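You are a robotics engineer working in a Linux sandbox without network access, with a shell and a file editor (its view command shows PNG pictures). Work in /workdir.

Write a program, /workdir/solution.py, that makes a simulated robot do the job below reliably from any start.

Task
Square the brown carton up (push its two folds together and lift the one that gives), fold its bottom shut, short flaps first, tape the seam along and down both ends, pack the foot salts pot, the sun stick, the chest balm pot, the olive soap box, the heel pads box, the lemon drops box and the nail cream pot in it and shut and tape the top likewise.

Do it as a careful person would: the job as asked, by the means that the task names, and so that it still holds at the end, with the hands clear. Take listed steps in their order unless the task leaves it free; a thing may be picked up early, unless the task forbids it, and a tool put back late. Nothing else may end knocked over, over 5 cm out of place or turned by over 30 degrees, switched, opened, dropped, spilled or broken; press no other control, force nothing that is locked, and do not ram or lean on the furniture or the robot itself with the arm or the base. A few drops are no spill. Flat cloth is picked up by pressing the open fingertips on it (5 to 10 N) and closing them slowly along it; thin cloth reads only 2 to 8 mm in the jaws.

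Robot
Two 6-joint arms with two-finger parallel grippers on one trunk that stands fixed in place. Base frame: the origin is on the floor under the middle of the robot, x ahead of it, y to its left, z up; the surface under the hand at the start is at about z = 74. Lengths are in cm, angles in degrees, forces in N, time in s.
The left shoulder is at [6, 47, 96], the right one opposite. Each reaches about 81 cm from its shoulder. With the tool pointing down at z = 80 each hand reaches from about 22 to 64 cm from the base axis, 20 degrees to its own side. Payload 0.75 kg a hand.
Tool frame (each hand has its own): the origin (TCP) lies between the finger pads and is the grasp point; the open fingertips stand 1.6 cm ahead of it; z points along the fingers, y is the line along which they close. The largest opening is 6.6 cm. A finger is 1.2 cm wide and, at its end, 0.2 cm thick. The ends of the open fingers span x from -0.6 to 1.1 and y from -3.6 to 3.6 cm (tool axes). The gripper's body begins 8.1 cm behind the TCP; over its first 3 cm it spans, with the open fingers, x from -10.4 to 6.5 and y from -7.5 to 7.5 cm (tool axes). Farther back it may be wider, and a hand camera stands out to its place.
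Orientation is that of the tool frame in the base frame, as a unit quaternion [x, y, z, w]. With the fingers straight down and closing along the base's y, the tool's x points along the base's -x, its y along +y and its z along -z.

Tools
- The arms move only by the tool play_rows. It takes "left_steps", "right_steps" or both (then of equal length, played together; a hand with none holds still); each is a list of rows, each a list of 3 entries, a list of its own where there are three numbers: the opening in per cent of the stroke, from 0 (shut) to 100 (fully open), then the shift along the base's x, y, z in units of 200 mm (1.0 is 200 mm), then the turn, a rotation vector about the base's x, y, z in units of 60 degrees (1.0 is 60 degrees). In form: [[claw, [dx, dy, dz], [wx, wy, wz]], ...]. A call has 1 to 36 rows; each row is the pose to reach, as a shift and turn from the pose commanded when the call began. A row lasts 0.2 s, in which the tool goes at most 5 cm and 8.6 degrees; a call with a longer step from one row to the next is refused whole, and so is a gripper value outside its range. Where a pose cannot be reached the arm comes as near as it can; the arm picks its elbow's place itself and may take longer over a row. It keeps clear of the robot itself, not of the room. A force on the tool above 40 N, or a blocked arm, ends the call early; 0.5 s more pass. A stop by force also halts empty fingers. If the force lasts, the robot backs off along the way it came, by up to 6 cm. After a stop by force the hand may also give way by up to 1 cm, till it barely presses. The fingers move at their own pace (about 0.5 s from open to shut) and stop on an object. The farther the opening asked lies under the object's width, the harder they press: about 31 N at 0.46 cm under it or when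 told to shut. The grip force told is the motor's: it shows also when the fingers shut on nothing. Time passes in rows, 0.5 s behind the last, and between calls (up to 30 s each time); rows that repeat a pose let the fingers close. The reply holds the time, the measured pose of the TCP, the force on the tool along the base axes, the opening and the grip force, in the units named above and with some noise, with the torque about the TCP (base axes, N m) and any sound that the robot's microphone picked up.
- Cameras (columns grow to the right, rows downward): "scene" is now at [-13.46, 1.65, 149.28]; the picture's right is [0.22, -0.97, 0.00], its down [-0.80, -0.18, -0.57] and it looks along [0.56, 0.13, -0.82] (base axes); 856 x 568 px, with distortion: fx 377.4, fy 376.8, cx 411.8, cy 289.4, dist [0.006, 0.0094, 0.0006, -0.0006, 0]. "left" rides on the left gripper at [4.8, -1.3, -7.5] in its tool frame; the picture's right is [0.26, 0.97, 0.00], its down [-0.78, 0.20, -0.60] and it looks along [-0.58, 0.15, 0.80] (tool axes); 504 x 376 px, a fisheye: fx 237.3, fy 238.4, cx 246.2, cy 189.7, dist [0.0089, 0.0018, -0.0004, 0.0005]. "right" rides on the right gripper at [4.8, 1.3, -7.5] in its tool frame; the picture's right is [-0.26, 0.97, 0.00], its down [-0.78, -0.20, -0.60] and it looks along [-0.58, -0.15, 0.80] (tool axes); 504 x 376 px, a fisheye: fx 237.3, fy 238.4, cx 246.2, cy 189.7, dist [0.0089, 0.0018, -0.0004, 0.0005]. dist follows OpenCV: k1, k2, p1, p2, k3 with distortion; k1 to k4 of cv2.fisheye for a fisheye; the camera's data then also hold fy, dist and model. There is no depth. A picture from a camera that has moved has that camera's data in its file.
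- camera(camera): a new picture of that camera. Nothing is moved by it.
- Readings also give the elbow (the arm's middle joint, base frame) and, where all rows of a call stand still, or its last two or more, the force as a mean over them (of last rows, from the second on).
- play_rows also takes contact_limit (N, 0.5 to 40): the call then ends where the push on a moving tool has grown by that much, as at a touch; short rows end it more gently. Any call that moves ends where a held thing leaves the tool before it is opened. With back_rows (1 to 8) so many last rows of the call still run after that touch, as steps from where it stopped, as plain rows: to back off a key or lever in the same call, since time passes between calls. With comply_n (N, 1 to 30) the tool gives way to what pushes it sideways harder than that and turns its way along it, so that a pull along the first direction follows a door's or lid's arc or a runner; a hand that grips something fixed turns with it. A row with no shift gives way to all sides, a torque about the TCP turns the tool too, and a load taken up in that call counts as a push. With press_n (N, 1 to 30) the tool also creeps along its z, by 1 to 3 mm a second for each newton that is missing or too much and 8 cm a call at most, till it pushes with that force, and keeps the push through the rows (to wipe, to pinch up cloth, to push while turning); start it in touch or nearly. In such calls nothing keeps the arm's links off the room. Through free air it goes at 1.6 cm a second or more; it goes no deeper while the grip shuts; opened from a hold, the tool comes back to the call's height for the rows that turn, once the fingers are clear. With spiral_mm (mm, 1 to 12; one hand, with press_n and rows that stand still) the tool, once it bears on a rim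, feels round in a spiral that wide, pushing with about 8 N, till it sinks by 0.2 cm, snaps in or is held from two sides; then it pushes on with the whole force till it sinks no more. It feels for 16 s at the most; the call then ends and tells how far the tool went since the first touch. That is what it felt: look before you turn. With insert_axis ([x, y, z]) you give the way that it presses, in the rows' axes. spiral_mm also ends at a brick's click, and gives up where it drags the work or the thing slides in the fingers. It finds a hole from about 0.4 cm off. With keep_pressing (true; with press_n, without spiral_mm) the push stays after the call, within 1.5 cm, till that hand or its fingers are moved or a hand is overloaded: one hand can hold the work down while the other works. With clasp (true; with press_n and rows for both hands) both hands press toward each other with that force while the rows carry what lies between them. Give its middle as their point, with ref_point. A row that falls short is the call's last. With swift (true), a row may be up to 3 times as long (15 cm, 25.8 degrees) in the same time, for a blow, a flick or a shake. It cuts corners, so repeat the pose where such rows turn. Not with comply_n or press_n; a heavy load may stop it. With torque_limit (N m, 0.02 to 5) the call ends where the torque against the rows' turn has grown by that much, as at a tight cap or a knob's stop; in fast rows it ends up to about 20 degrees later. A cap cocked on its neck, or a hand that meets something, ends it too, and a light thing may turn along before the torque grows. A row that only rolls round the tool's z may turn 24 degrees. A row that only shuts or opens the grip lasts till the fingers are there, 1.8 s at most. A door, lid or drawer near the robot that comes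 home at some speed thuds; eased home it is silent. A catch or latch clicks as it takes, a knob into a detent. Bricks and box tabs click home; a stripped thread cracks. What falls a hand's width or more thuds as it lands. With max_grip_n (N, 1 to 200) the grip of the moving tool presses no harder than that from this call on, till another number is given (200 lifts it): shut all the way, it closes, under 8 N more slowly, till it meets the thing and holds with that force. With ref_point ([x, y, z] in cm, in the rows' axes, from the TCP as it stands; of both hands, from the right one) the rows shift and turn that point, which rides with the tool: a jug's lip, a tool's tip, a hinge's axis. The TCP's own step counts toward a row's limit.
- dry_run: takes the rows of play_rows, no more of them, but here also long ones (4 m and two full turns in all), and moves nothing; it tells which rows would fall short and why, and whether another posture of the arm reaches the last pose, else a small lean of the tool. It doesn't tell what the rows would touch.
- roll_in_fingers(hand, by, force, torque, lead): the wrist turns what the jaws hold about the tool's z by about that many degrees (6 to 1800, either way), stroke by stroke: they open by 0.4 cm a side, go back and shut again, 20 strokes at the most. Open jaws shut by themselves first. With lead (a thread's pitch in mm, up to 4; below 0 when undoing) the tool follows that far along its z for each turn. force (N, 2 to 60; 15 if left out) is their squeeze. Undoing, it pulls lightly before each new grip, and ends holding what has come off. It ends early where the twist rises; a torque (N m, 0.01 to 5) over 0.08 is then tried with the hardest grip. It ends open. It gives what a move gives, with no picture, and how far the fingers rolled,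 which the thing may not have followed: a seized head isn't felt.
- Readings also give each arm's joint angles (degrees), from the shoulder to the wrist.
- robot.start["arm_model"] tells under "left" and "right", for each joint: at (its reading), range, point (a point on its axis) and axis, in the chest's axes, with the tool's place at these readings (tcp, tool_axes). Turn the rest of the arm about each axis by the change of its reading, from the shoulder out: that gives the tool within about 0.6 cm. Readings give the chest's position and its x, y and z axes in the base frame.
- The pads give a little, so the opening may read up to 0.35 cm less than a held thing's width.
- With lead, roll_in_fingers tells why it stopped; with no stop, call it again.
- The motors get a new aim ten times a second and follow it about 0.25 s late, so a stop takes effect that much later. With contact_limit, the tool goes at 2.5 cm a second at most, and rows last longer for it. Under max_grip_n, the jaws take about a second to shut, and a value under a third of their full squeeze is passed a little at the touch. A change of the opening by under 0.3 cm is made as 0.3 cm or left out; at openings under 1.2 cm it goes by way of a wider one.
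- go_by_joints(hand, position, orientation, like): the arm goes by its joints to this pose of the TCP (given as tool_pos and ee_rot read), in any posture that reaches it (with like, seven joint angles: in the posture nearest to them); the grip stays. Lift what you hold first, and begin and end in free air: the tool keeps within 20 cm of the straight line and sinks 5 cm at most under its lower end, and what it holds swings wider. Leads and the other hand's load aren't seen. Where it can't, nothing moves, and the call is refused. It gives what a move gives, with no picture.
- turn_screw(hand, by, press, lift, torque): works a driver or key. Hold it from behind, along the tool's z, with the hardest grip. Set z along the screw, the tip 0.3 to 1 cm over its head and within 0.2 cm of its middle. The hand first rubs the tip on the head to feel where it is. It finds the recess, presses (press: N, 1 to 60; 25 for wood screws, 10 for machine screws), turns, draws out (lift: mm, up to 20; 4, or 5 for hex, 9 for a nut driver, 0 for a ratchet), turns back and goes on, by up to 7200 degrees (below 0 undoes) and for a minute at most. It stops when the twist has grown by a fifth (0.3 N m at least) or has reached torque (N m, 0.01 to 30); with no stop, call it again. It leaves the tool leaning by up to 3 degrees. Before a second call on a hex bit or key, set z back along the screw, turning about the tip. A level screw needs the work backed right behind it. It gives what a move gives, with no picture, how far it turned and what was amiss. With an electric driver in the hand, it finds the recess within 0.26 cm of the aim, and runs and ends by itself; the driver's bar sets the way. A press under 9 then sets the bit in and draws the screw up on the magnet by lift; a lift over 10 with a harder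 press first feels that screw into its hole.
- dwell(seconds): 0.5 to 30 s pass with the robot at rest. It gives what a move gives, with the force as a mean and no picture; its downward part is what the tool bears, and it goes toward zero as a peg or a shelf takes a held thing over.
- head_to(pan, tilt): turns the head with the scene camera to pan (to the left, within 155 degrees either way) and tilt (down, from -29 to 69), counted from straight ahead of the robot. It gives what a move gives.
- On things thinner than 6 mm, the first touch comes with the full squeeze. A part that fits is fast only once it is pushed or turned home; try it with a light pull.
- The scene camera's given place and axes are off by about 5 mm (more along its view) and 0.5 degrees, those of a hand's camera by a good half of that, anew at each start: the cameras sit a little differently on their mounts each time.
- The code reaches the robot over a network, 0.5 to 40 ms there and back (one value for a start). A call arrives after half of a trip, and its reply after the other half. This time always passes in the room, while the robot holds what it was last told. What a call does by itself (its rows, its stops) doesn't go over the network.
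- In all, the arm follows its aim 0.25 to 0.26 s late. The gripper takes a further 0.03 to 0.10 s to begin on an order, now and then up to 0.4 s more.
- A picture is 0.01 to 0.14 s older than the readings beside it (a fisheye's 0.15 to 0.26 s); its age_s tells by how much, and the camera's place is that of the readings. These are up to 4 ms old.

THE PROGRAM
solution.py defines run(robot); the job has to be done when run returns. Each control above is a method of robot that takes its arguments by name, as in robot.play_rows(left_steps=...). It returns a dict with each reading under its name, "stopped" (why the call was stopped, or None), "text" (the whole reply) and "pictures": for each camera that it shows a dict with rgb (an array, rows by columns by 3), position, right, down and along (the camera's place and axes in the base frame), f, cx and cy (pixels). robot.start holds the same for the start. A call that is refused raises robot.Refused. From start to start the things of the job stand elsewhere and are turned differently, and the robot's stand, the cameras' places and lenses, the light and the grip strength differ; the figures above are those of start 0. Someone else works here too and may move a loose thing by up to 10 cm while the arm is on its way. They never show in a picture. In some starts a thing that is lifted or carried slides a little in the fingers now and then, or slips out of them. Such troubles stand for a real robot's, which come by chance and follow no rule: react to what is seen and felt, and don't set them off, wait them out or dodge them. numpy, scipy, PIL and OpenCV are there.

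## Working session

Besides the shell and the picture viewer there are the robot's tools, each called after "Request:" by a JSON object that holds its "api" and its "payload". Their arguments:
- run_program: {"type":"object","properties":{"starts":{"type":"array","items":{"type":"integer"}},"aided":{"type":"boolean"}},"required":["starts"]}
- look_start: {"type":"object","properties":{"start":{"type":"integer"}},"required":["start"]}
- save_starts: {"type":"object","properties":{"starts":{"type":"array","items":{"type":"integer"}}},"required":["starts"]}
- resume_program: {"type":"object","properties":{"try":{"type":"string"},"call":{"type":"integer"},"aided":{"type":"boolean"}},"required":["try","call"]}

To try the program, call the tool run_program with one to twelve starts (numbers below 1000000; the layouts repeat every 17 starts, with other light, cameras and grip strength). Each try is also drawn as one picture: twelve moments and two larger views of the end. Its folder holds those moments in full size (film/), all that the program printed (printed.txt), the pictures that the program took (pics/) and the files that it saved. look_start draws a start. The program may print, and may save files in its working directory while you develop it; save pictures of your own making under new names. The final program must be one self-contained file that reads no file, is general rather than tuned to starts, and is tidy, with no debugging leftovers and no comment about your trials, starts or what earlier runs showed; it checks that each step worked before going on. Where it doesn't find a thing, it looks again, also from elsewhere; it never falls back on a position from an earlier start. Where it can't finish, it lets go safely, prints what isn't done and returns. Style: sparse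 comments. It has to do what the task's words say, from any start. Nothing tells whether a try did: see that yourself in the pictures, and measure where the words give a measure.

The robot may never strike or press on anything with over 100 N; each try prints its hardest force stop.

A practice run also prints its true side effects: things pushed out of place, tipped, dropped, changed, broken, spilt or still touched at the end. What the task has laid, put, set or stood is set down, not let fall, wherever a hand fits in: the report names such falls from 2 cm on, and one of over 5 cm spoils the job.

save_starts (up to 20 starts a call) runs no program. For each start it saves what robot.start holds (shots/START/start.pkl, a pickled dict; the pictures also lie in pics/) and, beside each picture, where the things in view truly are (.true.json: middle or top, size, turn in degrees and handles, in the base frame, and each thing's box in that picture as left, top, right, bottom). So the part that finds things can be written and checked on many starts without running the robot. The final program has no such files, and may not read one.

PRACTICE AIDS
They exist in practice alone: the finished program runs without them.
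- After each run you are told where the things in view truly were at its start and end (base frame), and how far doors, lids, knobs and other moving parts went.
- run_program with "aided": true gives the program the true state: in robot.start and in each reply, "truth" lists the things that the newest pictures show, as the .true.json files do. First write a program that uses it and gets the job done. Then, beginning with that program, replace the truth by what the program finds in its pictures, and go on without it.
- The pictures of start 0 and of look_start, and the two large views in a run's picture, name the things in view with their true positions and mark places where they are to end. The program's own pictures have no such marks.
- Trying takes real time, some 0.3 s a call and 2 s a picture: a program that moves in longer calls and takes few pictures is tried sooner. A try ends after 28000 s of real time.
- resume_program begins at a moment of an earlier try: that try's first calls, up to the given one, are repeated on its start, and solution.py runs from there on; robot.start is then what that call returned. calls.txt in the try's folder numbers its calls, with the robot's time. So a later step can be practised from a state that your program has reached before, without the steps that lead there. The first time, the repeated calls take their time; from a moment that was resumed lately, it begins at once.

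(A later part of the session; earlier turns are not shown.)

```bash
cd /workdir && cat src/f_items.py src/f_shell.py
```

```text
# ---------------------------------------------------------------- finding the goods

HUES = {'blue': [(-.65, -.75), (-.9, -.95), (-1.15, -1.1)], 'purple': [(-.03, -.7), (.1, -.9), (.28, -1.2)],
        'pink': [(.38, -.4), (.6, -.55), (.42, -.66)], 'green': [(-.36, .33), (-.55, .3)],
        'yellow': [(.05, .75), (-.05, 1.05), (.15, 1.1)], 'orange': [(.65, .65), (.5, .5), (.7, .85)],
        'red': [(.65, -.15), (1, -.05), (1.4, .1)], 'white': [(-.2, -.3)],
        'grey': [(-.39, -.45)], 'wood': [(0, 0), (.1, .03), (-.1, -.08), (.25, .18)]}
GAUDY = {'blue', 'purple', 'pink', 'green', 'yellow'}


def hue_maps(view, wood):
    """How far each pixel has each hue; wood is the board's own tone for this camera."""
    tone = view.tone - wood
    like = {name: np.max([np.exp(-((tone[..., 1] - a) ** 2 + (tone[..., 2] - b) ** 2) / .035) for a, b in hues], 0)
            for name, hues in HUES.items()}
    bright = np.clip((tone[..., 0] - .25) / .15, 0, 1)
    like['white'], like['grey'] = like['white'] + like['grey'] * bright, like['grey'] * (1 - bright)
    total = sum(like.values()) + 1e-3
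    return {name: (share / total).astype(np.float32) for name, share in like.items()}


def wood_tone(views, board):
    spots = np.array([(x, y, BOARD) for x in range(-12, 17, 2) for y in range(-44, 45, 2) if abs(y) > 19])
    spots = spots @ rz(board[2]).T + (*board[:2], 0)
    return np.median(np.vstack([sample(view.tone, view.project(spots))[sample(view.clear, view.project(spots)) > 0]
                                for view in views]), 0)


def sample(image, pixels, outside=0):
    flat = pixels.reshape(-1, 2).astype(np.float32)
    grid = np.resize(flat, (len(flat) // 1000 + 1, 1000, 2))
    values = cv2.remap(image, grid, None, cv2.INTER_LINEAR, borderValue=(outside,) * 3)
    return values.reshape(-1, *image.shape[2:])[:len(flat)].reshape(*pixels.shape[:-1], *image.shape[2:])


class Item:
    """A pot or a box. It is painted in bands, each (up to this share of its height, its hues)."""

    def __init__(self, name, size, mark, *bands):
        self.name, self.mark, self.round = name, mark, len(size) == 2
        self.size = vec(size[0], *size[-2:])
        self.centre = self.axes = None
        self.views = []
        angles = np.arange(12) * 30
        ring = np.column_stack([cos(angles), sin(angles)]) if self.round else vec((1, 1), (-1, 1), (-1, -1), (1, -1))
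        n = len(ring)
        self.corners = np.vstack([np.column_stack([ring, np.full(n, z)]) for z in (-1, 1)]) * self.size / 2
        one, following = np.eye(2 * n), np.roll(np.arange(n), -1)
        low, high = one[:n], one[n:]
        across, ups = ((.5,), (.08, .25, .42, .58, .75, .92)) if self.round else ((.12, .5, .88), (.08, .3, .5, .7, .92))
        spots = [((1 - u) * ((1 - t) * low[i] + t * low[k]) + u * ((1 - t) * high[i] + t * high[k]), i, u)
                 for i, k in enumerate(following) for t in across for u in ups]
        spots += [(r * cap[i] + (1 - r) * cap.mean(0), n + u, u) for u, cap in enumerate((low, high))
                  for i in range(0, n, n // 4) for r in (.3, .8)]
        self.spots, self.spot_face, heights = map(np.array, zip(*spots))
        self.spot_band = np.searchsorted([band[0] for band in bands], heights)
        self.hues = [band[1:] for band in bands]
        rims = [(i, k, i, n) for i, k in enumerate(following)] + [(n + i, n + k, i, n + 1) for i, k in enumerate(following)]
        self.rims = np.array(rims + [(k, n + k, i, k) for i, k in enumerate(following)])
        sides = np.cross(self.corners[following] - self.corners[:n], Z) * self.size[2]
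        cap = self.size[0] * self.size[1] * (.75 if self.round else 1)
        self.faces = np.vstack([sides, -cap * Z, cap * Z])
        self.face_middles = np.vstack([(self.corners[:n] + self.corners[n + following]) / 2, np.outer((-.5, .5), self.size * Z)])

    @property
    def tilt(self):
        return math.degrees(math.acos(min(1, abs(self.axes[2, 2]))))

    def block(self):
        return Block(self.centre, self.axes, self.size / 2 * ((.9, .9, 1) if self.round else 1))

    def blocks(self):
        """Its shape more closely than the one block tells it."""
        if not self.round:
            return [self.block()]
        return [Block(self.centre, self.axes @ rz(spin), self.size / 2 * (.93, .54, 1)) for spin in (0, 60, 120)]

    def held(self, tool, hold):
        """The item as it would be with the tool at that pose."""
        moved = copy.copy(self)
        moved.axes = tool.R @ hold.R.T
        moved.centre, moved.views = tool.p - moved.axes @ hold.p, []
        return moved

    def likeness(self, view, centres, axes, outline=True):
        """How well each of these poses explains a view: about 1 for the colour, and as much for the outline."""
        pixels = view.project(centres[:, None] + self.corners @ axes.transpose(0, 2, 1))
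        eye = np.einsum('hi,hij->hj', view.p - centres, axes)
        distance = np.linalg.norm(eye, axis=1)
        facing = ((eye[:, None] - self.face_middles) * self.faces).sum(2) / distance[:, None]
        area = facing.clip(0)[:, self.spot_face] / np.bincount(self.spot_face)[self.spot_face]
        at, painted = self.spots @ pixels, np.zeros(area.shape)
        for i, hues in enumerate(self.hues):
            painted[:, self.spot_band == i] = sample(view.hue(hues), at[:, self.spot_band == i], UNSEEN)
        nearness = distance.mean() / distance
        score = ((2 * painted - .9) * area).sum(1) * nearness ** 2 / (self.size[0] * self.size[2])
        if not outline:
            return score
        a, b = pixels[:, self.rims[:, 0]], pixels[:, self.rims[:, 1]]
        length = np.linalg.norm(b - a, axis=2) + 1e-6
        nx, ny = np.moveaxis((b - a)[..., ::-1] * (1, -1) / length[..., None], -1, 0)[..., None]
        length = length * (facing[:, self.rims[:, 2]] * facing[:, self.rims[:, 3]] < 0)
        along = a[:, :, None] + (b - a)[:, :, None] * vec(.12, .38, .62, .88)[:, None]
        xx, xy, yy = np.moveaxis(sample(view.slopes, along), -1, 0)
        edge = np.sqrt((xx * nx * nx + 2 * xy * nx * ny + yy * ny * ny).clip(0))
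        usual = 2 * (self.size[0] + self.size[2]) * view.focal[0] / distance.mean()
        return score + ((2 * edge / (edge + .07) - .5).mean(2) * length).sum(1) / usual

    def shows_in(self, view):
        return self.likeness(view, self.centre[None], self.axes[None])[0] > .5

    def posed(self, x, floor):
        """Poses from rows of (x, y, spin, tilt about x, tilt about y, lift), and how far either end is off the floor."""
        axes = (Rotation.from_rotvec(np.radians(x[:, 3:6] * (1, 1, 0))) * Rotation.from_euler('z', x[:, 2:3], True)).as_matrix()
        corners = self.corners @ axes.transpose(0, 2, 1) + x[:, None, :3] * (1, 1, 0)
        ends = (floor(corners) - corners[..., 2]).reshape(len(x), 2, -1).max(2)
        return np.column_stack([x[:, :2], ends.max(1) + x[:, 5]]), axes, np.ptp(ends, axis=1)

    def best_pose(self, views, floor, crowd, spread, rounds):
        rng = np.random.default_rng(0)
        for i in range(rounds):
            centres, axes, unborne = self.posed(crowd, floor)
            score = sum(self.likeness(view, centres, axes) for view in views) / len(views) - .2 * crowd[:, 5] ** 2
            if spread[3]:
                score -= .05 * unborne.clip(0, 3) + .05
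            order = np.argsort(-score)[:16]
            best, top = crowd[order], score[order[0]]
            crowd = np.vstack([best, best[(16 * rng.random(150) ** 1.5).astype(int)] + rng.normal(0, spread * .75 ** i, (150, 6))])
        return top, best[0]

    def fit(self, views, floor, near, within=2.5):
        """Takes the pose round a place that suits the views best, standing or toppled, and returns how well it does."""
        rng = np.random.default_rng(1)
        spin = 0 if self.round else 1
        crowd = np.column_stack([near[:2] + rng.uniform(-within, within, (1400, 2)), spin * rng.uniform(0, 180, 1400),
                                 np.zeros((1400, 3))])
        crowd[::2, 3] = 180
        standing = self.best_pose(views, floor, crowd[:600], vec(.6, .6, 15 * spin, 0, 0, 0), 9)
        heading, tilt = rng.uniform(0, 360, 1400), np.minimum(rng.uniform(15, 130, 1400), 90)
        crowd[:, 3:5] = np.column_stack([-sin(heading), cos(heading)]) * tilt[:, None]
        crowd[:, 2] = spin * (heading + 90 * rng.integers(0, 2, 1400))
        toppled = self.best_pose(views, floor, crowd, vec(.6, .6, 10 * spin, 10, 10, .15), 13)
        score, x = toppled if toppled[0] > standing[0] and np.hypot(*toppled[1][3:5]) > 12 else standing
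        self.centre, self.axes = (part[0] for part in self.posed(x[None], floor)[:2])
        return score

    def adjust(self, views, spread, about):
        """Shifts and turns it, in the axes of a pose and about that, to suit the views; returns how well the last one does."""
        rng = np.random.default_rng(0)
        crowd = np.vstack([np.zeros(6), rng.normal(0, spread, (600, 6))])
        for i in range(9):
            turns = Rotation.from_rotvec(np.radians(crowd[:, 3:] @ about.R.T)).as_matrix()
            centres, axes = about.p + turns @ (self.centre - about.p) + crowd[:, :3] @ about.R.T, turns @ self.axes
            scores = [self.likeness(view, centres, axes) for view in views]
            order = np.argsort(((crowd / (spread + 1e-9)) ** 2).sum(1) * .01 - sum(scores))[:16]
            best = crowd[order]
            crowd = np.vstack([best, best[(16 * rng.random(150) ** 1.5).astype(int)] + rng.normal(0, spread * .6 * .7 ** i, (150, 6))])
        self.centre, self.axes = centres[order[0]], axes[order[0]]
        return scores[-1][order[0]]

    def track(self, view):
        """Corrects the pose a little by a view from close by; says whether the item is still there."""
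        was, upright = Pose(self.centre, np.eye(3)), self.tilt < 1
        spread = vec(.5, .5, .15, 0, 0, 0 if self.round else 5) if upright else vec(.5, .5, .3, 3, 3, 3)
        score = self.adjust(self.views[-1:] * (not upright) + [view], spread, was); self.score = score
        return score > .55 and math.dist(was.p, self.centre) < 1.6

    def hold_seen(self, view, tool, hold):
        """How it sits in the fingers, as the hand's own camera shows it. A swivel has to show clearly to count."""
        straight, swivelled = self.held(tool, hold), self.held(tool, hold)
        scores = straight.adjust([view], vec(.6, .05, .5, 0, 0, 0), tool), swivelled.adjust([view], vec(.6, .05, .5, 0, 25, 0), tool)
        held = swivelled if scores[1] > scores[0] + .2 else straight; self.score = max(scores)
        return hold._replace(p=(tool.p - held.centre) @ held.axes, R=held.axes.T @ tool.R) if max(scores) > .6 else hold

    def likely_places(self, view, floor, count=3):
        spots = np.array([(x, y, 77.5) for x in np.arange(20, 78, 1.5) for y in np.arange(-66, 66, 1.5)])
        marked = sample(cv2.blur(view.shares[self.mark] * view.clear, (21, 21)), view.project(spots))
        spots, marked = spots[marked > .005], marked[marked > .005]
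        places = []
        if len(spots):
            rests = ((0, 0, 0, 0), (90, 0, 0, 0), (90, 0, 70, 0), (0, 90, 0, 0), (0, -90, 0, 0), (90, 0, -90, 0))
            poses = [self.posed(np.column_stack([spots[:, :2], np.tile(rest, (len(spots), 1))]), floor) for rest in rests]
            scores = np.max([self.likeness(view, *pose[:2], outline=False) for pose in poses], 0) + 6 * marked.clip(0, .08)
            for spot in spots[np.argsort(-scores)]:
                if len(places) < count and all(np.linalg.norm(spot - place) > 5 for place in places):
                    places.append(spot)
        return places

    def balls(self):
        """The item as balls, in its own frame."""
        width, thickness, height = self.size
        return np.array([(x, 0, z, thickness / 2) for x in {(thickness - width) / 2, (width - thickness) / 2}
                         for z in np.linspace(thickness - height, height - thickness, 3).clip(-9, 9) / 2])

    def holds(self):
        """Ways to hold it, by their pitch from its top; each has its worth, and the tool's poses in the item's frame."""
        reach = self.size[2] / 2
        for pitch, depth, past in itertools.product(range(-180, 180, 15), {1.2, 2, min(3, reach)}, (1, .3)):
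            if past < 1 and not 25 < abs(pitch) < 155:
                continue
            for end in (1, -1) if 70 < abs(pitch) < 110 else (np.sign(cos(pitch)),):
                turns = [rz(spin) @ ry(pitch) @ DOWN for spin in range(0, 360, 15 if self.round else 90)]
                yield pitch, min(depth, 2.2) / 2 + past - abs(wrap(pitch, 180)) / 90, [
                    tip_at(end * (reach - depth) * Z + past * R[:, 2], R, min(STROKE, self.width(R) + 3)) for R in turns]

    def width(self, R):
        return self.size[0] if self.round else np.abs(R[:, 1]) @ self.size


def goods():
    return [Item('foot salts pot', (4.6, 7.5), 'purple', (1, 'purple')),
            Item('sun stick', (3.6, 7.8), 'orange', (.6, 'orange'), (1, 'white')),
            Item('chest balm pot', (5, 4.2), 'blue', (1, 'blue')),
            Item('olive soap box', (5, 3, 7.5), 'green', (1, 'green')),
            Item('heel pads box', (5, 2.8, 7), 'red', (.2, 'red'), (1, 'white', 'red')),
            Item('lemon drops box', (4.5, 3.2, 6), 'yellow', (.35, 'yellow', 'green'), (.95, 'yellow'), (1, 'yellow', 'green')),
            Item('nail cream pot', (4.2, 5), 'pink', (1, 'pink'))]


# ---------------------------------------------------------------- the carton's shape, and finding it in pictures

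WIDE, LONG, FLAP = 7.7, 11.2, 7.65
FAR, LEFT, NEAR, RIGHT = range(4)
HINGES, INSET = vec(5.09, 4.68, 5.09, 4.68), vec(.2, .5, .2, .5)
CARTON_FLOOR = BOARD + .8
PLATFORM = vec((18.8, -99, 83.3), (18.8, 99, 83.3), (-50, 99, 83.3), (-50, -99, 83.3))


def hidden(points, eye, panels):
    """Which points lie behind any of these rectangles."""
    corner, u, v = panels[:, 0], panels[:, 1] - panels[:, 0], panels[:, 3] - panels[:, 0]
    normal, rays = np.cross(u, v), points - eye
    t = ((corner - eye) * normal).sum(1) / (rays @ normal.T + 1e-9)
    hit = eye + t[..., None] * rays[:, None] - corner
    inside = [np.abs((hit * side).sum(2) / (side * side).sum(1) - .5) < .5 for side in (u, v)]
    return (inside[0] & inside[1] & (t > 0) & ((1 - t) * np.linalg.norm(rays, axis=1)[:, None] > .7)).any(1)


class Carton:
    """x runs across the seam, y along it, z out of the end that is worked on. Flaps count inward from upright."""

    def __init__(self, stance, x, y, yaw, skew=0, flaps=(0, 0, 0, 0)):
        self.stance, self.numbers = stance, vec(x, y, yaw, skew, *flaps)
        self.place, self.yaw, self.skew, self.flaps = self.numbers[:2], yaw, skew, self.numbers[4:]
        self.R = rz(yaw) @ ry(-90 * (stance == 'lying'))
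        self.centre = vec(x, y, BOARD + {'lying': .2 + WIDE * cos(skew), 'bottom up': 12.75, 'upright': 5.25}[stance])
        self.top = self.centre + HINGES[LEFT] * self.R[:, 2]

    def at(self, pose):
        """The true pose for one that is given from the middle between the short flaps' hinges."""
        return Pose(self.top + self.R @ pose.p, self.R @ pose.R, pose.grip, pose.push and (self.R @ pose.push[0], pose.push[1]))

    def panels(self):
        """The corners of the four flaps, the four walls and, while they are open, the other end's flaps."""
        start = vec((1, -1), (1, 1), (-1, 1), (-1, -1)) @ vec((WIDE * cos(self.skew), -WIDE * sin(self.skew), 0), (0, LONG, 0))
        end = np.roll(start, -1, 0)
        along = (end - start) / np.linalg.norm(end - start, axis=1)[:, None]
        up = np.outer(HINGES, Z)
        a, b = start + along * INSET[:, None], end - along * INSET[:, None]
        out = FLAP * (np.outer(cos(self.flaps), Z) + sin(self.flaps)[:, None] * np.cross(Z, along))
        panels = [(a + up, b + up, b + up + out, a + up + out), (start - up, end - up, end + up, start + up)]
        if self.stance != 'upright':
            panels.append((a - up, b - up, b - up - FLAP * Z, a - up - FLAP * Z))
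        return self.centre + np.concatenate([np.stack(corners, 1) for corners in panels]) @ self.R.T

    def encloses(self, points):
        return (np.abs((points[..., :2] - self.place) @ self.R[:2, :2]) < (WIDE, LONG)).all(-1) & (self.stance == 'upright')

    def block(self):
        corners = (self.panels.reshape(-1, 3) - self.centre) @ self.R
        low, high = corners.min(0) - .2, corners.max(0) + .2
        return Block(self.centre + self.R @ (low + high) / 2, self.R, (high - low) / 2)

    def blocks(self):
        blocks = []
        for a, b, c, d in self.panels:
            blocks.append(Block((a + c) / 2, frame(d - a, b - a), vec(.2, math.dist(a, b) / 2, math.dist(a, d) / 2)))
        return blocks

    def sketch(self, view, flaps=range(4)):
        """Its edges as a view shows them, with those of these flaps only."""
        blend, panel, kind = outline(len(self.panels))
        points = np.einsum('npc,ncx->npx', blend, self.panels[panel])
        shown = ~hidden(points[:, 1], view.p, np.vstack([self.panels, [PLATFORM]])) & ((panel > 3) | np.isin(panel, flaps))
        return sketch(view, Edges(points, kind), shown)

    def changed(self, by):
        x, y, yaw, skew, *flaps = self.numbers + by
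        return Carton(self.stance, x, y, yaw, skew, flaps)

    def with_flaps(self, flaps):
        return Carton(self.stance, *self.numbers[:4], flaps)

    def likeness(self, view, flap):
        """How well a view bears out this flap: an edge at its tip, and none across its face."""
        a, b, c, d = self.panels[flap]
        tip = edges([(d, c, EITHER, 5)])
        face = a + np.linspace(.12, .88, 5)[:, None, None] * (b - a) + np.linspace(.12, .9, 14)[:, None] * (d - a)
        shown = ~hidden(np.vstack([tip.points[:, 1], face.reshape(-1, 3)]), view.p, self.panels)
        pixels = view.project(face)
        seen = shown[5:].reshape(5, -1) * sample(view.clear, pixels)
        steps = (np.linalg.norm(np.diff(sample(view.tone, pixels), axis=1), axis=2) * seen[:, 1:] * seen[:, :-1]).max(1)
        facing = min(1, 4 * abs(unit(np.cross(b - a, d - a)) @ unit(view.p - c)))
        edge = responses(sketch(view, tip, shown[:5]), 2)[1] @ np.exp(-np.arange(-2, 2.1, .5) ** 2 / 2) / 3.5
        return (edge - .15 * shown[:5] - facing * steps ** 2 / (steps ** 2 + .02)).sum()

    def fitted(self, views, spread, flaps=range(4), reach=24):
        """The carton near this one that suits the views best, and the share of its edges that they show."""
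        free = np.flatnonzero(spread)

        def model(x):
            carton = self.changed(x @ np.eye(8)[free])
            return [carton.sketch(view, flaps) for view in views]

        x, score = search(model, np.zeros(len(free)), vec(*spread)[free], reach)
        return self.changed(x @ np.eye(8)[free]), score.sum()

    def with_flaps_found(self, views):
        carton = self
        for flap in (NEAR, LEFT, RIGHT, FAR, NEAR):
            options = [carton.changed((angle - carton.flaps[flap]) * np.eye(8)[4 + flap]) for angle in range(int(min(self.flaps[flap], 0)) - 16, 101, 2)]
            scores = [sum(option.likeness(view, flap) for view in views) - abs(option.flaps[flap] - self.flaps[flap]) / 60 for option in options]
            carton = options[int(np.argmax(scores))]
        return carton

    def found(self, views, within=1):
        """The carton as the views show it, if it is not far from this guess."""
        lying = self.stance == 'lying'
        spread = (2.5, 2.5, 6, 12 if lying else 4 * (self.stance != 'upright'), 0, 0, 0, 0)
        starts = [(0, 0, 0)] + [np.multiply(way, (5, 5, 14)) * within for way in itertools.product((-1, 0, 1), repeat=3)
                                if 0 < np.abs(way).sum() <= within]
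        fits = [self.changed((*start, 0, 0, 0, 0, 0)).fitted(views, spread, range(4 * lying)) for start in starts]
        carton = max(fits, key=lambda fit: fit[1])[0]
        if not lying:
            carton = carton.with_flaps_found(views)
        return carton.fitted(views, (.6, .6, 2, spread[3] / 2) + (4 * (not lying),) * 4, reach=6)


@functools.cache
def outline(count):
    """The pieces of the edges of so many panels: how each is blended from its panel's corners, the panel, the kind."""
    corner, lines, panel = np.eye(4), [], []
    for i in range(count):
        across = 4 if i % 2 else 6
        sides = ((0, 1, across), (1, 2, 3), (2, 3, across)) if i // 4 == 1 else ((1, 2, 2), (2, 3, across), (3, 0, 2))
        lines += [(corner[a], corner[b], EITHER, n) for a, b, n in sides]
        panel += [i] * sum(n for _, _, n in sides)
    blend, kind = edges(lines)
    return blend, np.array(panel), kind
```

```bash
cd /workdir && cat src/g_bench.py src/h_goods.py
```

```text
# ---------------------------------------------------------------- the bench and what stands on it

class Bench:
    """Knows where things are, and looks for them."""

    def __init__(self, robot):
        self.body = Body(robot)
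        self.left, self.right = self.body.left, self.body.right
        self.items = goods()
        self.board = self.flat = self.gun = self.gun_hold = self.carton = None

    def park(self, *arms):
        for arm in arms:
            self.body.travel(arm, Pose(vec(31, 41 * arm.sign, 108), DOWN, STROKE))

    def get_ready(self):
        body = self.body
        body.things = {'bench': between_corners((0, -70, 0), (110, 70, 86)), 'sheet': between_corners((64, -70, 0), (110, 70, 104))}
        body.take(body.robot.head_to(pan=0, tilt=50))
        self.park(self.left, self.right)
        scene = body.look()
        board, flat = find_bench(scene)
        body.furniture = furniture(board[1])
        shots = {side: [] for side in SIDE}
        for arm in (self.left, self.right):
            for q in SURVEY:
                body.travel(arm, arm.pose_at(vec(*q)))
                shots[arm.side].append((body.look(arm), arm.joints))
            self.park(arm)
        self.board, self.flat = fit_errors(body, scene, shots, board, flat)
        for arm in (self.left, self.right):
            for view, joints in shots[arm.side]:
                view.p, view.R = arm.eye(view, joints)
            body.wood[arm.side] = wood_tone([view for view, _ in shots[arm.side]], self.board)
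        scene.p, scene.R = scene.nudged(body.head)
        body.wood['scene'] = wood_tone([scene], self.board)
        body.furniture.insert(0, Block(vec(*self.board[:2], TABLE), rz(self.board[2]), vec(17, 47, BOARD - TABLE)))
        body.things = {'sheet': find_sheet(scene), 'carton': Block(vec(*self.flat[:2], BOARD), rz(self.flat[2]), vec(12.8, 18.6, 1.4))}
        self.note_gun(find_gun([scene], self.board + (2, -39, 0)))

    def note_gun(self, gun):
        if gun is None:
            raise Failed('the tape gun is not to be seen')
        self.gun = gun
        self.body.things.update(gun_blocks(gun))

    def floor(self, points):
        """The height of what bears a thing under each point."""
        sheet = self.body.things['sheet']
        on_board = (np.abs((points[..., :2] - self.board[:2]) @ rz(self.board[2])[:2, :2]) < (17, 47)).all(-1)
        depth, across, _ = np.moveaxis((points - sheet.centre) @ sheet.axes, -1, 0)
        slope = np.where(np.abs(across) < sheet.half[1], points[..., 2] - (depth + sheet.half[0]) / sheet.axes[2, 0], 0)
        inside = self.carton.encloses(points) if self.carton else False
        return np.maximum(np.where(inside, CARTON_FLOOR, np.where(on_board, BOARD, TABLE)), slope)

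    def look(self, arm=None):
        view = self.body.look(arm)
        view.hide(*(block for name, block in self.body.things.items() if name in GUN_PARTS))
        return view

    def peek(self, arm, point, views=(), distance=15):
        """A hand's view of a point, from another side than these views."""
        blocks, options = self.body.obstacles(), []
        for heading, tilt, far in itertools.product(range(-150, 151, 30), (10, 30, 50, 70), (0, 8)):
            R = rz(heading) @ ry(-tilt) @ DOWN
            pose = Pose(point - (distance + far) * R[:, 2], R, STROKE)
            alike = sum(max(0, unit(point - view.p) @ unit(point - pose.p - R @ (4.8, 0, -7.5)) - .6) for view in views)
            options += [(400 * alike + 5 * far + tilt / 3 + np.abs(q - arm.q).max() / 3, q) for q in arm.postures(pose, 8)]
        for _, q in sorted(options, key=lambda option: option[0]):
            if gap(arm.balls(q), blocks) > 3:
                self.body.travel(arm, arm.pose_at(q)._replace(grip=STROKE))
                return self.look(arm)
        raise Failed(f'the {arm.side} hand gets no view of {point.round()}')

    def arm_for(self, point):
        return self.left if point[1] > 0 else self.right

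    def note(self, item):
        self.body.things[item.name] = item.block()

    def places_of(self, item, view):
        """Where a view may show an item, the likeliest first."""
        found = [(item.fit([view], self.floor, place), item.centre, item.axes) for place in item.likely_places(view, self.floor)]
        found.sort(key=lambda entry: -entry[0])
        return [entry for i, entry in enumerate(found)
                if entry[0] > .5 and all(np.linalg.norm(entry[1] - earlier[1]) > 3 for earlier in found[:i])]

    def take_stock(self):
        scene = self.look()
        for item in sorted(self.items, key=lambda item: item.mark not in GAUDY):
            for _, item.centre, item.axes in self.places_of(item, scene)[:1]:
                item.views = [scene]
                self.note(item)

    def outlooks(self):
        """Views of the whole bench: the head's, then the hands'."""
        self.park(self.left, self.right)
        yield self.look()
        for arm in (self.left, self.right):
            for x, y in ((58, 14), (55, 34), (36, 36), (30, 10)):
                yield self.peek(arm, vec(x, self.board[1] + y * arm.sign, 77), distance=22)
            self.park(arm)

    def inspect(self, item, view):
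        """Takes a close look where a view has shown an item; says whether it is there."""
        place, views = item.centre, [view]
        arm = self.arm_for(place)
        self.note(item)
        self.park(self.body.other(arm))
        for _ in range(2):
            views.append(self.peek(arm, place, views))
            score = item.fit(views, self.floor, place)
            if item.tilt < 1 and score > 1:
                break
        self.note(item)
        there = score > .7 and item.shows_in(views[-1])
        item.views = views if there else []
        return there

    def find(self, item):
        if item.views and self.inspect(item, item.views[0]):
            return
        for view in self.outlooks():
            for _, item.centre, item.axes in self.places_of(item, view):
                if self.inspect(item, view):
                    return
        self.body.things.pop(item.name, None)
        raise Failed(f'the {item.name} is not to be found')


# ---------------------------------------------------------------- moving the goods

Move = namedtuple('Move', 'worth arm hold put rise')
GENTLE, FIRM = {'max_grip_n': 12}, {'max_grip_n': 200}

# In the order of packing: the place across and along the carton, the hand's heading there, and the turn of its grip.
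PLACES = {'chest balm pot': (-4, .7, 145, 0), 'nail cream pot': (4.6, -.5, -21, 0), 'lemon drops box': (-3.6, -6.4, 223, 90),
          'heel pads box': (-3.9, 7.3, 131, 0), 'foot salts pot': (3.4, -7.2, -48, 0), 'olive soap box': (2.8, 5.7, 75, 0),
          'sun stick': (.1, -3, -90, 0)}
LEANING, OVER_THE_FLAPS = ry(-30) @ DOWN, 18


def packing_holds(item):
    end, spin = np.sign(item.axes[2, 2]), PLACES[item.name][3]
    turns = [ry(90 - 90 * end) @ rz(spin + more) @ LEANING for more in range(0, 360, 15 if item.round else 180)]
    return [tip_at(end * (item.size[2] / 2 - 1.4) * Z + R[:, 2], R, min(STROKE, item.width(R) + 3)) for R in turns]


def held_at(item, hold):
    return hold._replace(p=item.centre + item.axes @ hold.p, R=item.axes @ hold.R)


def pick_way(pick):
    z = pick.R[:, 2]
    return [shifted(pick, -8 * z), pick, shifted(pick, 5 * unit(2 * Z - z))]


class Porter(Bench):
    def leeway(self, arm, way, blocks, least=.2):
        """The room that the arm has along a way, in cm; its joints' room counts too."""
        for q in sorted(arm.postures(way[1], 3), key=room, reverse=True):
            if gap(padded(arm.balls(q, way[1].grip)), blocks) < least:
                break
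            (before, a), (after, b) = arm.follow(q, way[:1]), arm.follow(q, way[2:])
            if min(a, b) > 3:
                return min(a / 6, b / 6, gap(padded(np.vstack([arm.balls(p, way[1].grip) for p in before + after])), blocks))
        return -1

    def picks(self, item, arm, wanted=lambda pitch: True):
        """The best way to take an item at each pitch and depth, with its worth."""
        blocks, found = self.body.obstacles(item.name), []
        for pitch, worth, holds in item.holds():
            options = []
            for hold in holds if wanted(pitch) else ():
                pick = held_at(item, hold)
                if pick.R[2, 2] < -.05 and abs(pick.R[2, 1]) < .6:
                    leeway = self.leeway(arm, pick_way(pick), blocks)
                    if leeway > .2:
                        options.append((worth + min(leeway, 1.5) + min(hold.grip - item.width(hold.R), 2.5) / 2 - 2 * abs(pick.R[2, 1])
                                        - np.abs(arm.posture(pick, arm.q) - arm.q).max() / 600, pitch, hold))
            found += sorted(options, key=lambda option: -option[0])[:1]
        return sorted(found, key=lambda option: -option[0])

    def put_at(self, item, hold, R, place, loose=1.8):
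        """The tool's pose that sets an item down there, with the tool turned so."""
        axes = R @ hold.R.T
        centre = vec(*place, self.floor(vec(*place, 0)) + np.abs(axes[2]) @ item.size / 2)
        return Pose(centre + axes @ hold.p, R, min(STROKE, item.width(hold.R) + loose))

    def is_stored(self, item):
        x, y, _ = item.centre
        return item.tilt < 1 and abs(y - self.board[1]) > 39 and math.hypot(x - 6, abs(y) - 47) < 52

    def free_places(self, item, arm, xs, ys):
        others = [block for name, block in self.body.things.items() if name != item.name]
        places = [rz(self.board[2])[:2, :2] @ (x, y * arm.sign) + self.board[:2] for y in ys for x in xs]
        return [place for place in places if 25 < place[0] < 54 and gap(vec((*place, 77, 5)), others) > 0]

    def packing_hold(self, item):
        """The best way for the right hand to take a standing item so that it can go into the carton, if there is one."""
        blocks, best, most = self.body.obstacles(item.name), None, .5
        for hold in packing_holds(item) if item.tilt < 1 else ():
            leeway = self.leeway(self.right, pick_way(held_at(item, hold)), blocks, most)
            if most < min(leeway, 2):
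                best, most = hold, min(leeway, 2)
        return best

    def plan_move(self, item, stands):
        """Stands the item on either end at one of an arm's stands, handy for packing if it can; else lays it down to take it anew."""
        moves, blocks = [], self.body.obstacles(item.name)
        for arm in (self.left, self.right):
            if item.centre[1] * arm.sign < -14:
                continue
            spare = self.free_places(item, arm, (6, 9, 3, 12, 0, -8, -11), (26, 29, 32, 23, 36, 40, 52))
            ends = ((0, 0, stands(arm)), (180, .3, stands(arm)), (90, 4, spare), (-90, 4, spare))
            for (worth, pitch, hold), (quarter, cost, places) in itertools.product(self.picks(item, arm), ends):
                lean, worth = wrap(pitch - quarter), worth - cost - .5 * (arm is self.right)
                for place, heading in itertools.product(places, (0, 180, 90, -90, 45, -45, 135, -135)):
                    if abs(lean) > 75 or any(move.worth >= worth for move in moves):
                        break
                    put = self.put_at(item, hold, rz(heading) @ ry(lean) @ DOWN, place)
                    if self.leeway(arm, [shifted(put, 7 * Z), put], blocks, .5) > .5:
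                        handy = quarter % 180 or place[1] > 20 or self.packing_hold(item.held(put, hold))
                        moves.append(Move(worth - 1.5 * (not handy), arm, hold, put, 7))
        return max(moves, key=lambda move: move.worth, default=None)

    def carrying(self, arm):
        return len(arm.holds) > 0 and arm.opening > arm.span - .7

    def take(self, item, move):
        body, arm, hold = self.body, move.arm, move.hold
        planned = held_at(item, hold)
        body.travel(arm, pick_way(planned)[0], pick_way(planned)[1:])
        body.settle(arm)
        view = self.look(arm); was = item.centre; ok = item.track(view); itemlog(self, item, was, ok)
        if not ok:
            raise Failed(f'the {item.name} is not where it was')
        above, pick, lifted = pick_way(held_at(item, hold))
        if not body.move(arm, [between(above, pick, .4), pick], speed=1.5, options=GENTLE):
            raise Failed(f'the hand met something at the {item.name}')
        if math.dist(arm.pose.p, pick.p) < 1.5:
            body.settle(arm, within=.3)
        body.grip(arm, 0)
        if abs(arm.opening - item.width(hold.R)) > .8:
            raise Failed(f'the hand missed the {item.name}')
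        del body.things[item.name]
        arm.span, arm.holds = arm.opening, carried(item.balls(), Pose(-hold.p @ hold.R, hold.R.T))
        body.move(arm, lifted._replace(grip=0), speed=2)

    def bring(self, item, move):
        """Carries the item to above its place; returns the hand's view there and the hold that it shows."""
        body, arm = self.body, move.arm
        for again in (True, True, False):
            try:
                if self.carrying(arm):
                    body.travel(arm, shifted(move.put, move.rise * Z)._replace(grip=0), [move.put])
                break
            except Failed:
                if not again:
                    raise
        if not self.carrying(arm):
            raise Failed(f'the {item.name} slipped')
        view = self.look(arm)
        hold = item.hold_seen(view, arm.pose, move.hold); holdlog(self, item, arm, move.hold, hold)
        return view, hold

    def set_down(self, item, arm, hold, put):
        """Lowers the item to its place and opens the fingers; they stay just above it."""
        body = self.body
        body.move(arm, shifted(put, 1.6 * Z)._replace(grip=0), speed=2)
        if math.dist(arm.pose.p, arm.aim.p) > 1.5 or not self.carrying(arm):
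            raise Failed(f'the {item.name} met something on its way down')
        body.settle(arm, within=.3)
        body.move(arm, shifted(put, -.15 * Z)._replace(grip=0), speed=.5, hold=1)
        body.grip(arm, put.grip)
        arm.empty()
        vars(item).update(vars(item.held(put, hold)))
        self.note(item)
        body.move(arm, [shifted(put, 2 * Z), shifted(put, 7 * Z)], speed=2)

    def shift(self, item, move):
        self.park(self.body.other(move.arm))
        self.take(item, move)
        hold, planned = self.bring(item, move)[1], item.held(move.put, move.hold)
        R = planned.axes @ hold.R
        if self.leeway(move.arm, [move.arm.aim, self.put_at(item, hold, R, planned.centre[:2])], self.body.obstacles(), 0) <= 0:
            R = move.put.R
        self.set_down(item, move.arm, hold, self.put_at(item, hold, R, planned.centre[:2]))

    def let_go(self, arm):
        """Backs off after a mishap. What is still held is lowered till it stands."""
        body = self.body
        if self.carrying(arm):
            drop = min(gap(carried(arm.holds, arm.pose), body.furniture[:2]), 30)
            body.move(arm, shifted(arm.pose, -drop * Z), speed=.5, options={'contact_limit': 8})
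        body.move(arm, arm.aim._replace(grip=STROKE, push=None))
        arm.empty()
        for back in pick_way(arm.aim)[::-2]:
            if arm.follow(arm.q, [back])[1] > 0 and body.move(arm, back, speed=2):
                break

    def store(self, item):
        for _ in range(5):
            move = None
            try:
                self.find(item)
                if self.is_stored(item):
                    return True
                move = self.plan_move(item, lambda arm: self.free_places(item, arm, range(13, -17, -2), (42, 51.5)))
                if move is None:
                    return False
                self.shift(item, move)
                if self.is_stored(item):
                    return True
            except Failed as trouble:
                print(f'Once more: {trouble}.')
                item.views = []
                if move:
                    self.let_go(move.arm)
        return False

    def clear_bench(self):
        """Stands all the goods out of the carton's way."""
        self.take_stock()
        left = sorted(self.items, key=lambda item: -item.centre[0] if item.views else 0)
        for check in (True, False, False):
            left = [item for item in left if not self.store(item)]
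            self.park(self.left, self.right)
            if check:
                scene = self.look()
                left += [item for item in self.items if item not in left and not item.shows_in(scene)]
        if left:
            raise Failed(f'the {left[0].name} could not be cleared out of the way')
```

```bash
cd /workdir && cat src/i_fold.py src/j_tape.py
```

```text
# ---------------------------------------------------------------- squaring and folding

FOLD_A, FOLD_B, FOLD_C = 18.5, -3.5, -18.4
WORK = {'bottom up': vec(36, -8, 42), 'upright': vec(41, -8, 46)}
WATCH = {'left': Pose(vec(34, 21, 109), rz(-80) @ ry(-10) @ DOWN, STROKE), 'right': Pose(vec(40, -37, 109), rz(90) @ ry(-10) @ DOWN, STROKE)}


def flipped(way):
    return [pose._replace(R=pose.R @ rz(180)) for pose in way]


def pinch_way(pose, grip=4.5, back=8):
    pose = pose._replace(grip=grip)
    return [shifted(pose, -back * pose.R[:, 2]), pose]


def on_long_flap(side, along, slant, grip=0):
    """Pinches the far (1) or near (-1) long flap from above, slanting along the seam."""
    return tip_at((side * WIDE, along, 3.7), frame((0, sin(slant), -cos(slant)), X), grip)


def on_short_flap(k, bend, lean, grip=0, tilt=None):
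    """Pinches the short flap at end k, bent inward so far; lean turns the hand in the flap's plane."""
    R = rx(k * (bend if tilt is None else tilt)) @ ry(lean) @ DOWN
    return tip_at(vec(.6 * sin(-lean), k * (LONG - 4.5 * sin(bend)), 4.5 * cos(bend)), R, grip)


def straddling(k, inward, up, roll=0, grip=STROKE, press=0, pitch=32):
    """One finger's tip over the short flap at end k, the other outside the near long flap."""
    span = -X * cos(roll) + vec(0, -k * sin(pitch), cos(pitch)) * sin(roll)
    R = frame((0, -k * cos(pitch), -sin(pitch)), -k * span)
    return tip_at(vec(-4, k * (LONG - inward), up) + span * (grip / 2 + .1), R, grip, (-press * Z, TIP * Z))


def latching_way(k, rest):
    """One finger folds the short flap and bears on the carton; the other rolls the long flap over it; both let go."""
    def touch(bend, off=.6):
        return 5.6 * sin(bend) - off * cos(bend), 5.6 * cos(bend) + off * sin(bend)

    fold = [(-4, 10), (-3, touch(rest, 2)[1]), *(touch(bend) for bend in np.linspace(rest, 105, 8)), (4.3, -1.6, 0, STROKE, 12)]
    roll = [(4.3 - 1.8 * t, -1.6 + 1.2 * t, 90 * t, min(STROKE, 9 - 4.8 * t), 12) for t in np.linspace(0, 1, 7)[1:]]
    leave = [(2.5, -.4, 85, STROKE, 4), (0, .8, 85), (-4, 3.5, 80), (-6, 10, 60)]
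    return [straddling(k, *step) for step in fold + roll + leave]


def over_flaps(x, y, z, press=0):
    """Shut fingers that lie slantwise across the long flaps."""
    d = -vec(sin(50), cos(50), 0)
    return tip_at((x, y, z), frame(d * cos(19) - Z * sin(19), np.cross(d, Z)), 0, (-press * Z, TIP * Z))


class Folder(Porter):
    def note_carton(self, carton):
        self.carton = carton
        self.body.things['carton'] = carton.block()

    def watch(self, *arms):
        """Draws these hands back to where they overlook the carton; returns their views and the head's."""
        for arm in arms:
            self.body.travel(arm, WATCH[arm.side])
        return [self.look()] + [self.look(arm) for arm in arms]

    def see_carton(self, *arms):
        """Finds the carton near where it should be; looks again, and farther round, if it doesn't show well."""
        for within in (1, 2):
            views = self.watch(*arms or (self.left, self.right))
            carton, score = self.carton.found(views, within); self.score = score
            if score > 25 * len(views):
                self.note_carton(carton)
                return carton
        raise Failed('the carton is not to be made out')

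    def both(self, way, **how):
        """Moves both hands; the way is a function of the arm."""
        return self.body.go(**{arm.side: way(arm) for arm in (self.left, self.right)}, **how)

    def roomiest(self, arm, ways, enough=1.2, touched=('carton',)):
        """The first of these ways that leaves the arm enough room, else the one that leaves most."""
        blocks = self.body.obstacles(*touched)
        rated = [(min(self.leeway(arm, way, blocks, 0), enough), way) for way in ways]
        leeway, way = max(rated, key=lambda entry: entry[0])
        if leeway <= 0:
            raise Failed(f'the {arm.side} arm has no room at the {next(iter(touched))}')
        return way

    def approach(self, **ways):
        """Brings the hands to where their ways begin, from above if there is no plain route."""
        body = self.body
        for side, way in ways.items():
            try:
                body.travel(body.arms[side], way[0], way[1:])
            except Failed:
                body.travel(body.arms[side], shifted(way[0], 9 * Z), way)
                body.move(body.arms[side], way[0])
        body.settle(*(body.arms[side] for side in ways))

    def open_out(self, fork):
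        """Pushes the two folds together and swings the one that gives up and over."""
        body, F = self.body, rz(self.flat[2])

        def tips(k, y, z, inward=0, up=0):
            grip = .25 if k > 0 else fork
            point = F @ (0, y + k * .4 * (grip + .4), z + .3 * (grip + .4)) + (*self.flat[:2], BOARD)
            return tip_at(point, F @ rx(-36 * k) @ DOWN, grip, (F @ (0, -k * inward, up), TIP * Z))

        def swing(angle, inward=0, up=0):
            return tips(-1, FOLD_B - 15 * cos(angle), 15 * sin(angle), inward, up)

        edge = {1: FOLD_A, -1: FOLD_C}
        rise = ((8, 22, 10), (15, 17, 7), (25, 14, 4), (40, 10, 0), (55, 8, 0), (70, 7, 0), (85, 5, -5))
        over = [swing(angle, 0, -20) for angle in (95, 110, 120, 128)]
        back = [swing(angle, 0, -7) for angle in (120, 110, 100)] + [swing(96)._replace(grip=3)]
        self.approach(left=[tips(1, FOLD_A + 2, 4), tips(1, FOLD_A, 0)], right=[tips(-1, FOLD_C - 2, 4), *(swing(*s) for s in rise), *over])
        self.both(lambda arm: tips(arm.sign, edge[arm.sign] + 1.8 * arm.sign, 0, 0, -9), speed=1.2)
        self.both(lambda arm: [tips(arm.sign, edge[arm.sign], 0, push, -9) for push in (3, 22)], speed=.4)
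        body.go(left=[tips(1, FOLD_A, 0, push, -9) for _, push, _ in rise], right=[swing(*step) for step in rise], speed=.7)
        body.go(left=tips(1, FOLD_A + 1, 0), right=over[0], speed=1)
        body.move(self.left, [tips(1, FOLD_A + 8, 4), tips(1, FOLD_A + 14, 22)]); self.dev('away')
        body.move(self.right, over[1:], speed=1, hold=2); self.dev('over')
        body.move(self.right, back, speed=1, hold=2); self.dev('back')
        body.move(self.right, [shifted(back[-1], F @ (0, -y, z)) for y, z in ((2.5, 1), (4, 3.5), (10, 8))], speed=1)
        return Carton('lying', *(F @ (0, 5.5, 0))[:2] + self.flat[:2], self.flat[2], 4)

    def square_up(self):
        for fork in (1.15, 1.4, .9, 1.15, 1.6):
            self.flat = find_flat(self.look(), self.flat)
            self.note_carton(self.open_out(fork))
            return

    def carry(self, arm, holds, goal):
        """Takes the carton by a flap, in the best of these ways, and stands it at a goal."""
        start, ways = self.carton, []
        corners = (start.panels.reshape(-1, 3) - start.centre) @ start.R
        for hold, dip in holds:
            way = pinch_way(start.at(hold._replace(R=ry(dip) @ hold.R)))
            for t, clear in [(t, 2.5) for t in np.linspace(0, 1, 11)] + [(1, 1), (1, -.2)]:
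                R = rz(start.yaw + (goal.yaw - start.yaw) * t) @ ry(-90 * (1 - t) * (start.stance == 'lying'))
                centre = vec(*start.place + (goal.place - start.place) * t, BOARD + clear - (corners @ R.T)[:, 2].min())
                way.append(Pose(centre + R @ (hold.p + HINGES[LEFT] * Z), R @ ry(dip * max(0, 1 - 3 * t)) @ hold.R, 0))
            ways.append(way)
        way = self.roomiest(arm, ways)
        self.approach(**{arm.side: way})
        self.body.move(arm, way[1], speed=1.5, options=FIRM)
        self.body.grip(arm, 0); self.dev('pinch')
        held = .1 < arm.opening < .9
        if held:
            self.body.move(arm, way[2:-1], speed=1.6, spin=6); self.dev('carried')
            self.body.move(arm, way[-1], speed=.5, hold=1)
            self.note_carton(goal)
        self.body.grip(arm, 4)
        self.body.move(arm, pinch_way(arm.aim, 4, 9)[0], speed=2)
        return held

    def stand_up(self):
        skew = self.carton.skew
        holds = [on_long_flap(1, along - WIDE * sin(skew), slant) for slant, along in ((-30, 2.5), (-45, 0), (-55, -1))]
        holds = [(hold, dip) for dip in (0, 8, 15, 22) for hold in holds + flipped(holds)]
        self.carry(self.left, holds, Carton('bottom up', *WORK['bottom up'], skew))

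    def crease_short_flap(self, k):
        """Twists a short flap inward: that braces the tube, which a push would fold flat again."""
        body, arm, ways = self.body, self.right, []
        for tilt, lean in itertools.product((10, 20, 30), (0, -20, 20)):
            way = pinch_way(on_short_flap(k, 0, lean, tilt=tilt), STROKE, 7) + [on_short_flap(k, tilt / 2, lean, tilt=tilt)]
            way += [on_short_flap(k, bend, lean) for bend in (tilt, 45, 60)]
            way += [on_short_flap(k, 40, lean), *pinch_way(on_short_flap(k, 30, lean), 4, 9)[::-1]]
            ways += [[self.carton.at(pose) for pose in each] for each in (way, flipped(way))]
        way = self.roomiest(arm, ways)
        self.approach(**{arm.side: way})
        body.move(arm, way[1], speed=2, options=FIRM)
        body.move(arm, way[2], hold=3); self.dev('pinch')
        body.move(arm, way[3:6], speed=1, spin=4, hold=2); self.dev('twist')
        body.move(arm, way[6:8], speed=1, spin=5, hold=2)
        body.move(arm, way[8], speed=2)
        self.note_carton(self.carton.changed(24 * np.eye(8)[4 + (LEFT if k > 0 else RIGHT)]))

    def borne(self, *arms):
        """Whether these hands, which press down, have met something at the height that was meant."""
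        return all(abs(arm.pose.p[2] - arm.aim.p[2] - .4) < 1.4 for arm in arms)

    def fold_flaps(self):
        """Folds the short flaps and the near long one; the right hand keeps them so till the left has brought the far one."""
        body, carton, ways = self.body, self.carton, {}
        for arm, flap in ((self.left, LEFT), (self.right, RIGHT)):
            way = [carton.at(pose) for pose in latching_way(arm.sign, carton.flaps[flap])]
            ways[arm.side] = self.roomiest(arm, (way, flipped(way)))
        self.approach(**ways)
        if not (self.both(lambda arm: ways[arm.side][1:11], speed=1, hold=1) and (self.dev('arc') or self.borne(self.left, self.right))):
            self.both(lambda arm: ways[arm.side][1::-1], speed=1.5)
            return
        self.both(lambda arm: ways[arm.side][11:17], speed=1, spin=6, hold=1); self.dev('roll')
        body.move(self.left, ways['left'][17:], speed=1.2); self.dev('left out')
        self.note_carton(carton.with_flaps((carton.flaps[FAR], 88, 66, 95)))
        carton = seen(self, 'seen', self.left)
        sweep = [carton.at(over_flaps(*step)) for step in ((14, 4, 12), (11, -1, 6), (.5, -1, 6), (-2, 1, 5.6), (-3, 2.5, 3.4))]
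        self.approach(left=sweep)
        body.move(self.left, sweep[1:3], speed=1.2); self.dev('swept')
        body.move(self.left, sweep[3:], speed=1); self.dev('across')
        body.move(self.right, ways['right'][17:], speed=1.2); self.dev('right out')
        body.move(self.left, [carton.at(over_flaps(-2.5, 2.5, 1.1, press)) for press in (0, 20)], speed=1); self.dev('down')
        self.note_carton(carton.with_flaps((87, 90, 90, 90)))


# ---------------------------------------------------------------- the tape gun

ROLLER, HANDLE, NOSE, BALANCE = vec(13.75, -5, 77.8), vec(-4.3, -1.85, 77.8), vec(15.5, -5, BOARD), vec(3.2, -1, 77.6)
DROOP, GUN_WEIGHT = 40, 4.2
HANGING_EDGES = joined(ring(3.75, .95, 80.2, 5.3, 14, STEP), ring(3.75, .95, 80.2, 3.6, 12, EITHER), ring(14, -5, 80.3, 1.4, 6, STEP), edges([
    ((-15, -2.8, 76.4), (-3, -2.8, 76.4), STEP, 6), ((-15, -1, 79.1), (-9, -1, 79.1), STEP, 3), ((-15.4, -1, 76.6), (-15.4, -1, 79), STEP, 1)]))

# The roller's place along the seam and its height, the gun's lean, and the push along and down. Under 45 degrees the blade cuts.
BESIDE = (-20, 1, 8)
UP_THE_WALL = ((-14.5, -4.7, 15), (-12.5, -4.7, 15, 4), (-11.8, -4.7, 15, 9), (-11.8, 0, 15, 9), (-12.5, 1, 15, 3))
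ONTO_THE_TOP = ((-12.3, 3, 15), (-9.5, 3.2, 25), (-9.5, 1.8, 30, 0, 8), (-8.5, 1.8, 30, 3, 8), (-3, 1.8, 30, 3, 8))
ALONG_THE_TOP = ((10.6, 1.8, 38, 3, 8), (10.8, 3, 42), (13.5, 3.5, 60), (14.3, 1.5, 68), (13.8, 0, 68))
DOWN_THE_WALL = ((12.2, 0, 68, -9), (12.2, -1, 68, -9, 3), (12.2, -4, 68, -9, 3))
CUT = ((12.2, -4, 38, -8), (14, -4, 38), (19, -2, 35), (19, 7, 25))


def gun_hold(droop):
    """The tool's pose as seen from the roller, when the gun droops so far in the jaws."""
    return Pose(HANDLE - ROLLER, ry(-droop) @ rz(180) @ DOWN, 0)


def raising_way(gun, roll):
    """Lifts the handle while the nose rests: first the gun swivels in the jaws, then the hand tips along."""
    handle, way = rz(gun[2]) @ HANDLE + (*gun[:2], 0), []
    for t in np.linspace(0, 1, 6):
        G = rz(gun[2] - 25 * t) @ ry(DROOP * t / .6)
        way.append(Pose(vec(*handle[:2] + (0, 7 * t), BOARD + G[2] @ (HANDLE - NOSE)),
                        G @ rx(roll * (1 - t)) @ gun_hold(min(DROOP * t / .6, DROOP)).R, 0))
    return way + [shifted(way[-1], vec(0, 2, 5))]


def find_hold(view, tool, hold):
    """How the gun hangs in the jaws, if it is near this hold."""
    def changed(x):
        R = turn((0, x[3], x[4]))
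        return hold._replace(p=hold.p - x[:3], R=R @ hold.R)

    def model(x):
        held = changed(x)
        points = (HANGING_EDGES.points - ROLLER - held.p) @ held.R @ tool.R.T + tool.p
        return [sketch(view, HANGING_EDGES._replace(points=points))]

    x, score = best_search(model, [(.8, 0, 0, droop, 0) for droop in (0, -8, 8)], (1, .2, .5, 4, 1.5), 12)
    return changed(x) if score.sum() > 7 else None


class Taper(Folder):
    def rolling(self, y, z, lean, along=0, down=0):
        G, hold = rx(-lean) @ rz(180) @ ry(90), self.gun_hold
        push = (vec(0, along, -down), -hold.p @ hold.R) if along or down else None
        return self.carton.at(Pose(vec(max(0, lean - 38) / 35, y, z) + G @ hold.p, G @ hold.R, 0, push))

    def roll(self, steps, speed=.8):
        """Returns the sounds that it made."""
        self.body.sounds = []
        if not self.body.move(self.right, [self.rolling(*step) for step in steps], speed=speed, spin=5, hold=1):
            raise Failed('the tape gun was stopped')
        heard = list(self.body.sounds); gunlog(self, steps[-1])
        return heard

    def gun_way(self):
        ways = [raising_way(self.gun, -roll) + [self.rolling(*BESIDE)] for roll in range(11)]
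        return self.roomiest(self.right, [pinch_way(way[0], STROKE, 9) + way for way in ways], .8, GUN_PARTS)

    def take_gun(self):
        body, arm, self.gun_hold = self.body, self.right, gun_hold(DROOP)
        for _ in range(4):
            self.approach(right=self.gun_way())
            was = self.gun
            self.note_gun(find_gun([body.look(), body.look(arm)], was)); print('gun', was, self.gun)
            if math.dist(was[:2], self.gun[:2]) < 1:
                break
        way = self.gun_way()
        body.move(arm, way[:2], speed=1.5, options=FIRM)
        body.move(arm, way[2])
        if not 1.7 < arm.opening < 2.9:
            body.move(arm, way[1::-1], speed=1.5)
            raise Failed('the hand missed the tape gun')
        arm.load = GUN_WEIGHT / 2, np.zeros(3)
        body.move(arm, way[3:6], speed=1.2, options={'max_grip_n': 10}, hold=1)
        body.move(arm, way[5], options=FIRM, hold=2)
        body.move(arm, way[6:8], speed=1.2, spin=5)
        arm.load = GUN_WEIGHT, (BALANCE - HANDLE) @ self.gun_hold.R
        body.move(arm, way[8:], speed=2, spin=6)

    def put_gun_back(self):
        body, arm, self.gun_hold = self.body, self.right, gun_hold(DROOP)
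        way = self.gun_way()
        body.move(arm, way[:7:-1], speed=2.5, spin=6)
        body.settle(arm)
        arm.load = GUN_WEIGHT / 2, np.zeros(3)
        body.move(arm, way[7:1:-1], speed=1.2, spin=5)
        arm.empty()
        body.move(arm, way[1])
        body.move(arm, way[0], speed=2)

    def hold_down(self, *steps):
        self.body.move(self.left, [self.carton.at(over_flaps(*step)) for step in steps], speed=1.2)

    def lay_strip(self):
        """One strip up the right wall, along the seam and down the left wall; says whether it ran unbroken."""
        body, arm = self.body, self.right
        body.settle(arm)
        hold = find_hold(body.look(), arm.pose, self.gun_hold)
        if hold is None:
            raise Failed('the tape gun is not to be seen in the hand')
        print('hold', hold.p - gun_hold(DROOP).p, turn_of(hold.R @ gun_hold(DROOP).R.T)); self.gun_hold = hold
        self.roll(UP_THE_WALL[:1], 2)
        body.settle(arm)
        heard = [self.roll(UP_THE_WALL[1:]), self.roll(ONTO_THE_TOP)]
        self.hold_down((-2.5, 2.5, 1.1), (-1, 2.5, 2.8), (5.5, 0, 2.8), (5.5, 0, .9), (5.5, 0, .9, 20))
        heard.append(self.roll(ALONG_THE_TOP))
        body.settle(arm)
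        heard.append(self.roll(DOWN_THE_WALL))
        self.roll(CUT[:2])
        self.roll(CUT[2:], 2)
        self.hold_down((5.5, 0, .9), (7, 1, 4), (14, 4, 12))
        self.roll([(-20, 7, 10), BESIDE], 3)
        return all('rip' in sounds and 'snap' not in sounds for sounds in heard)
```

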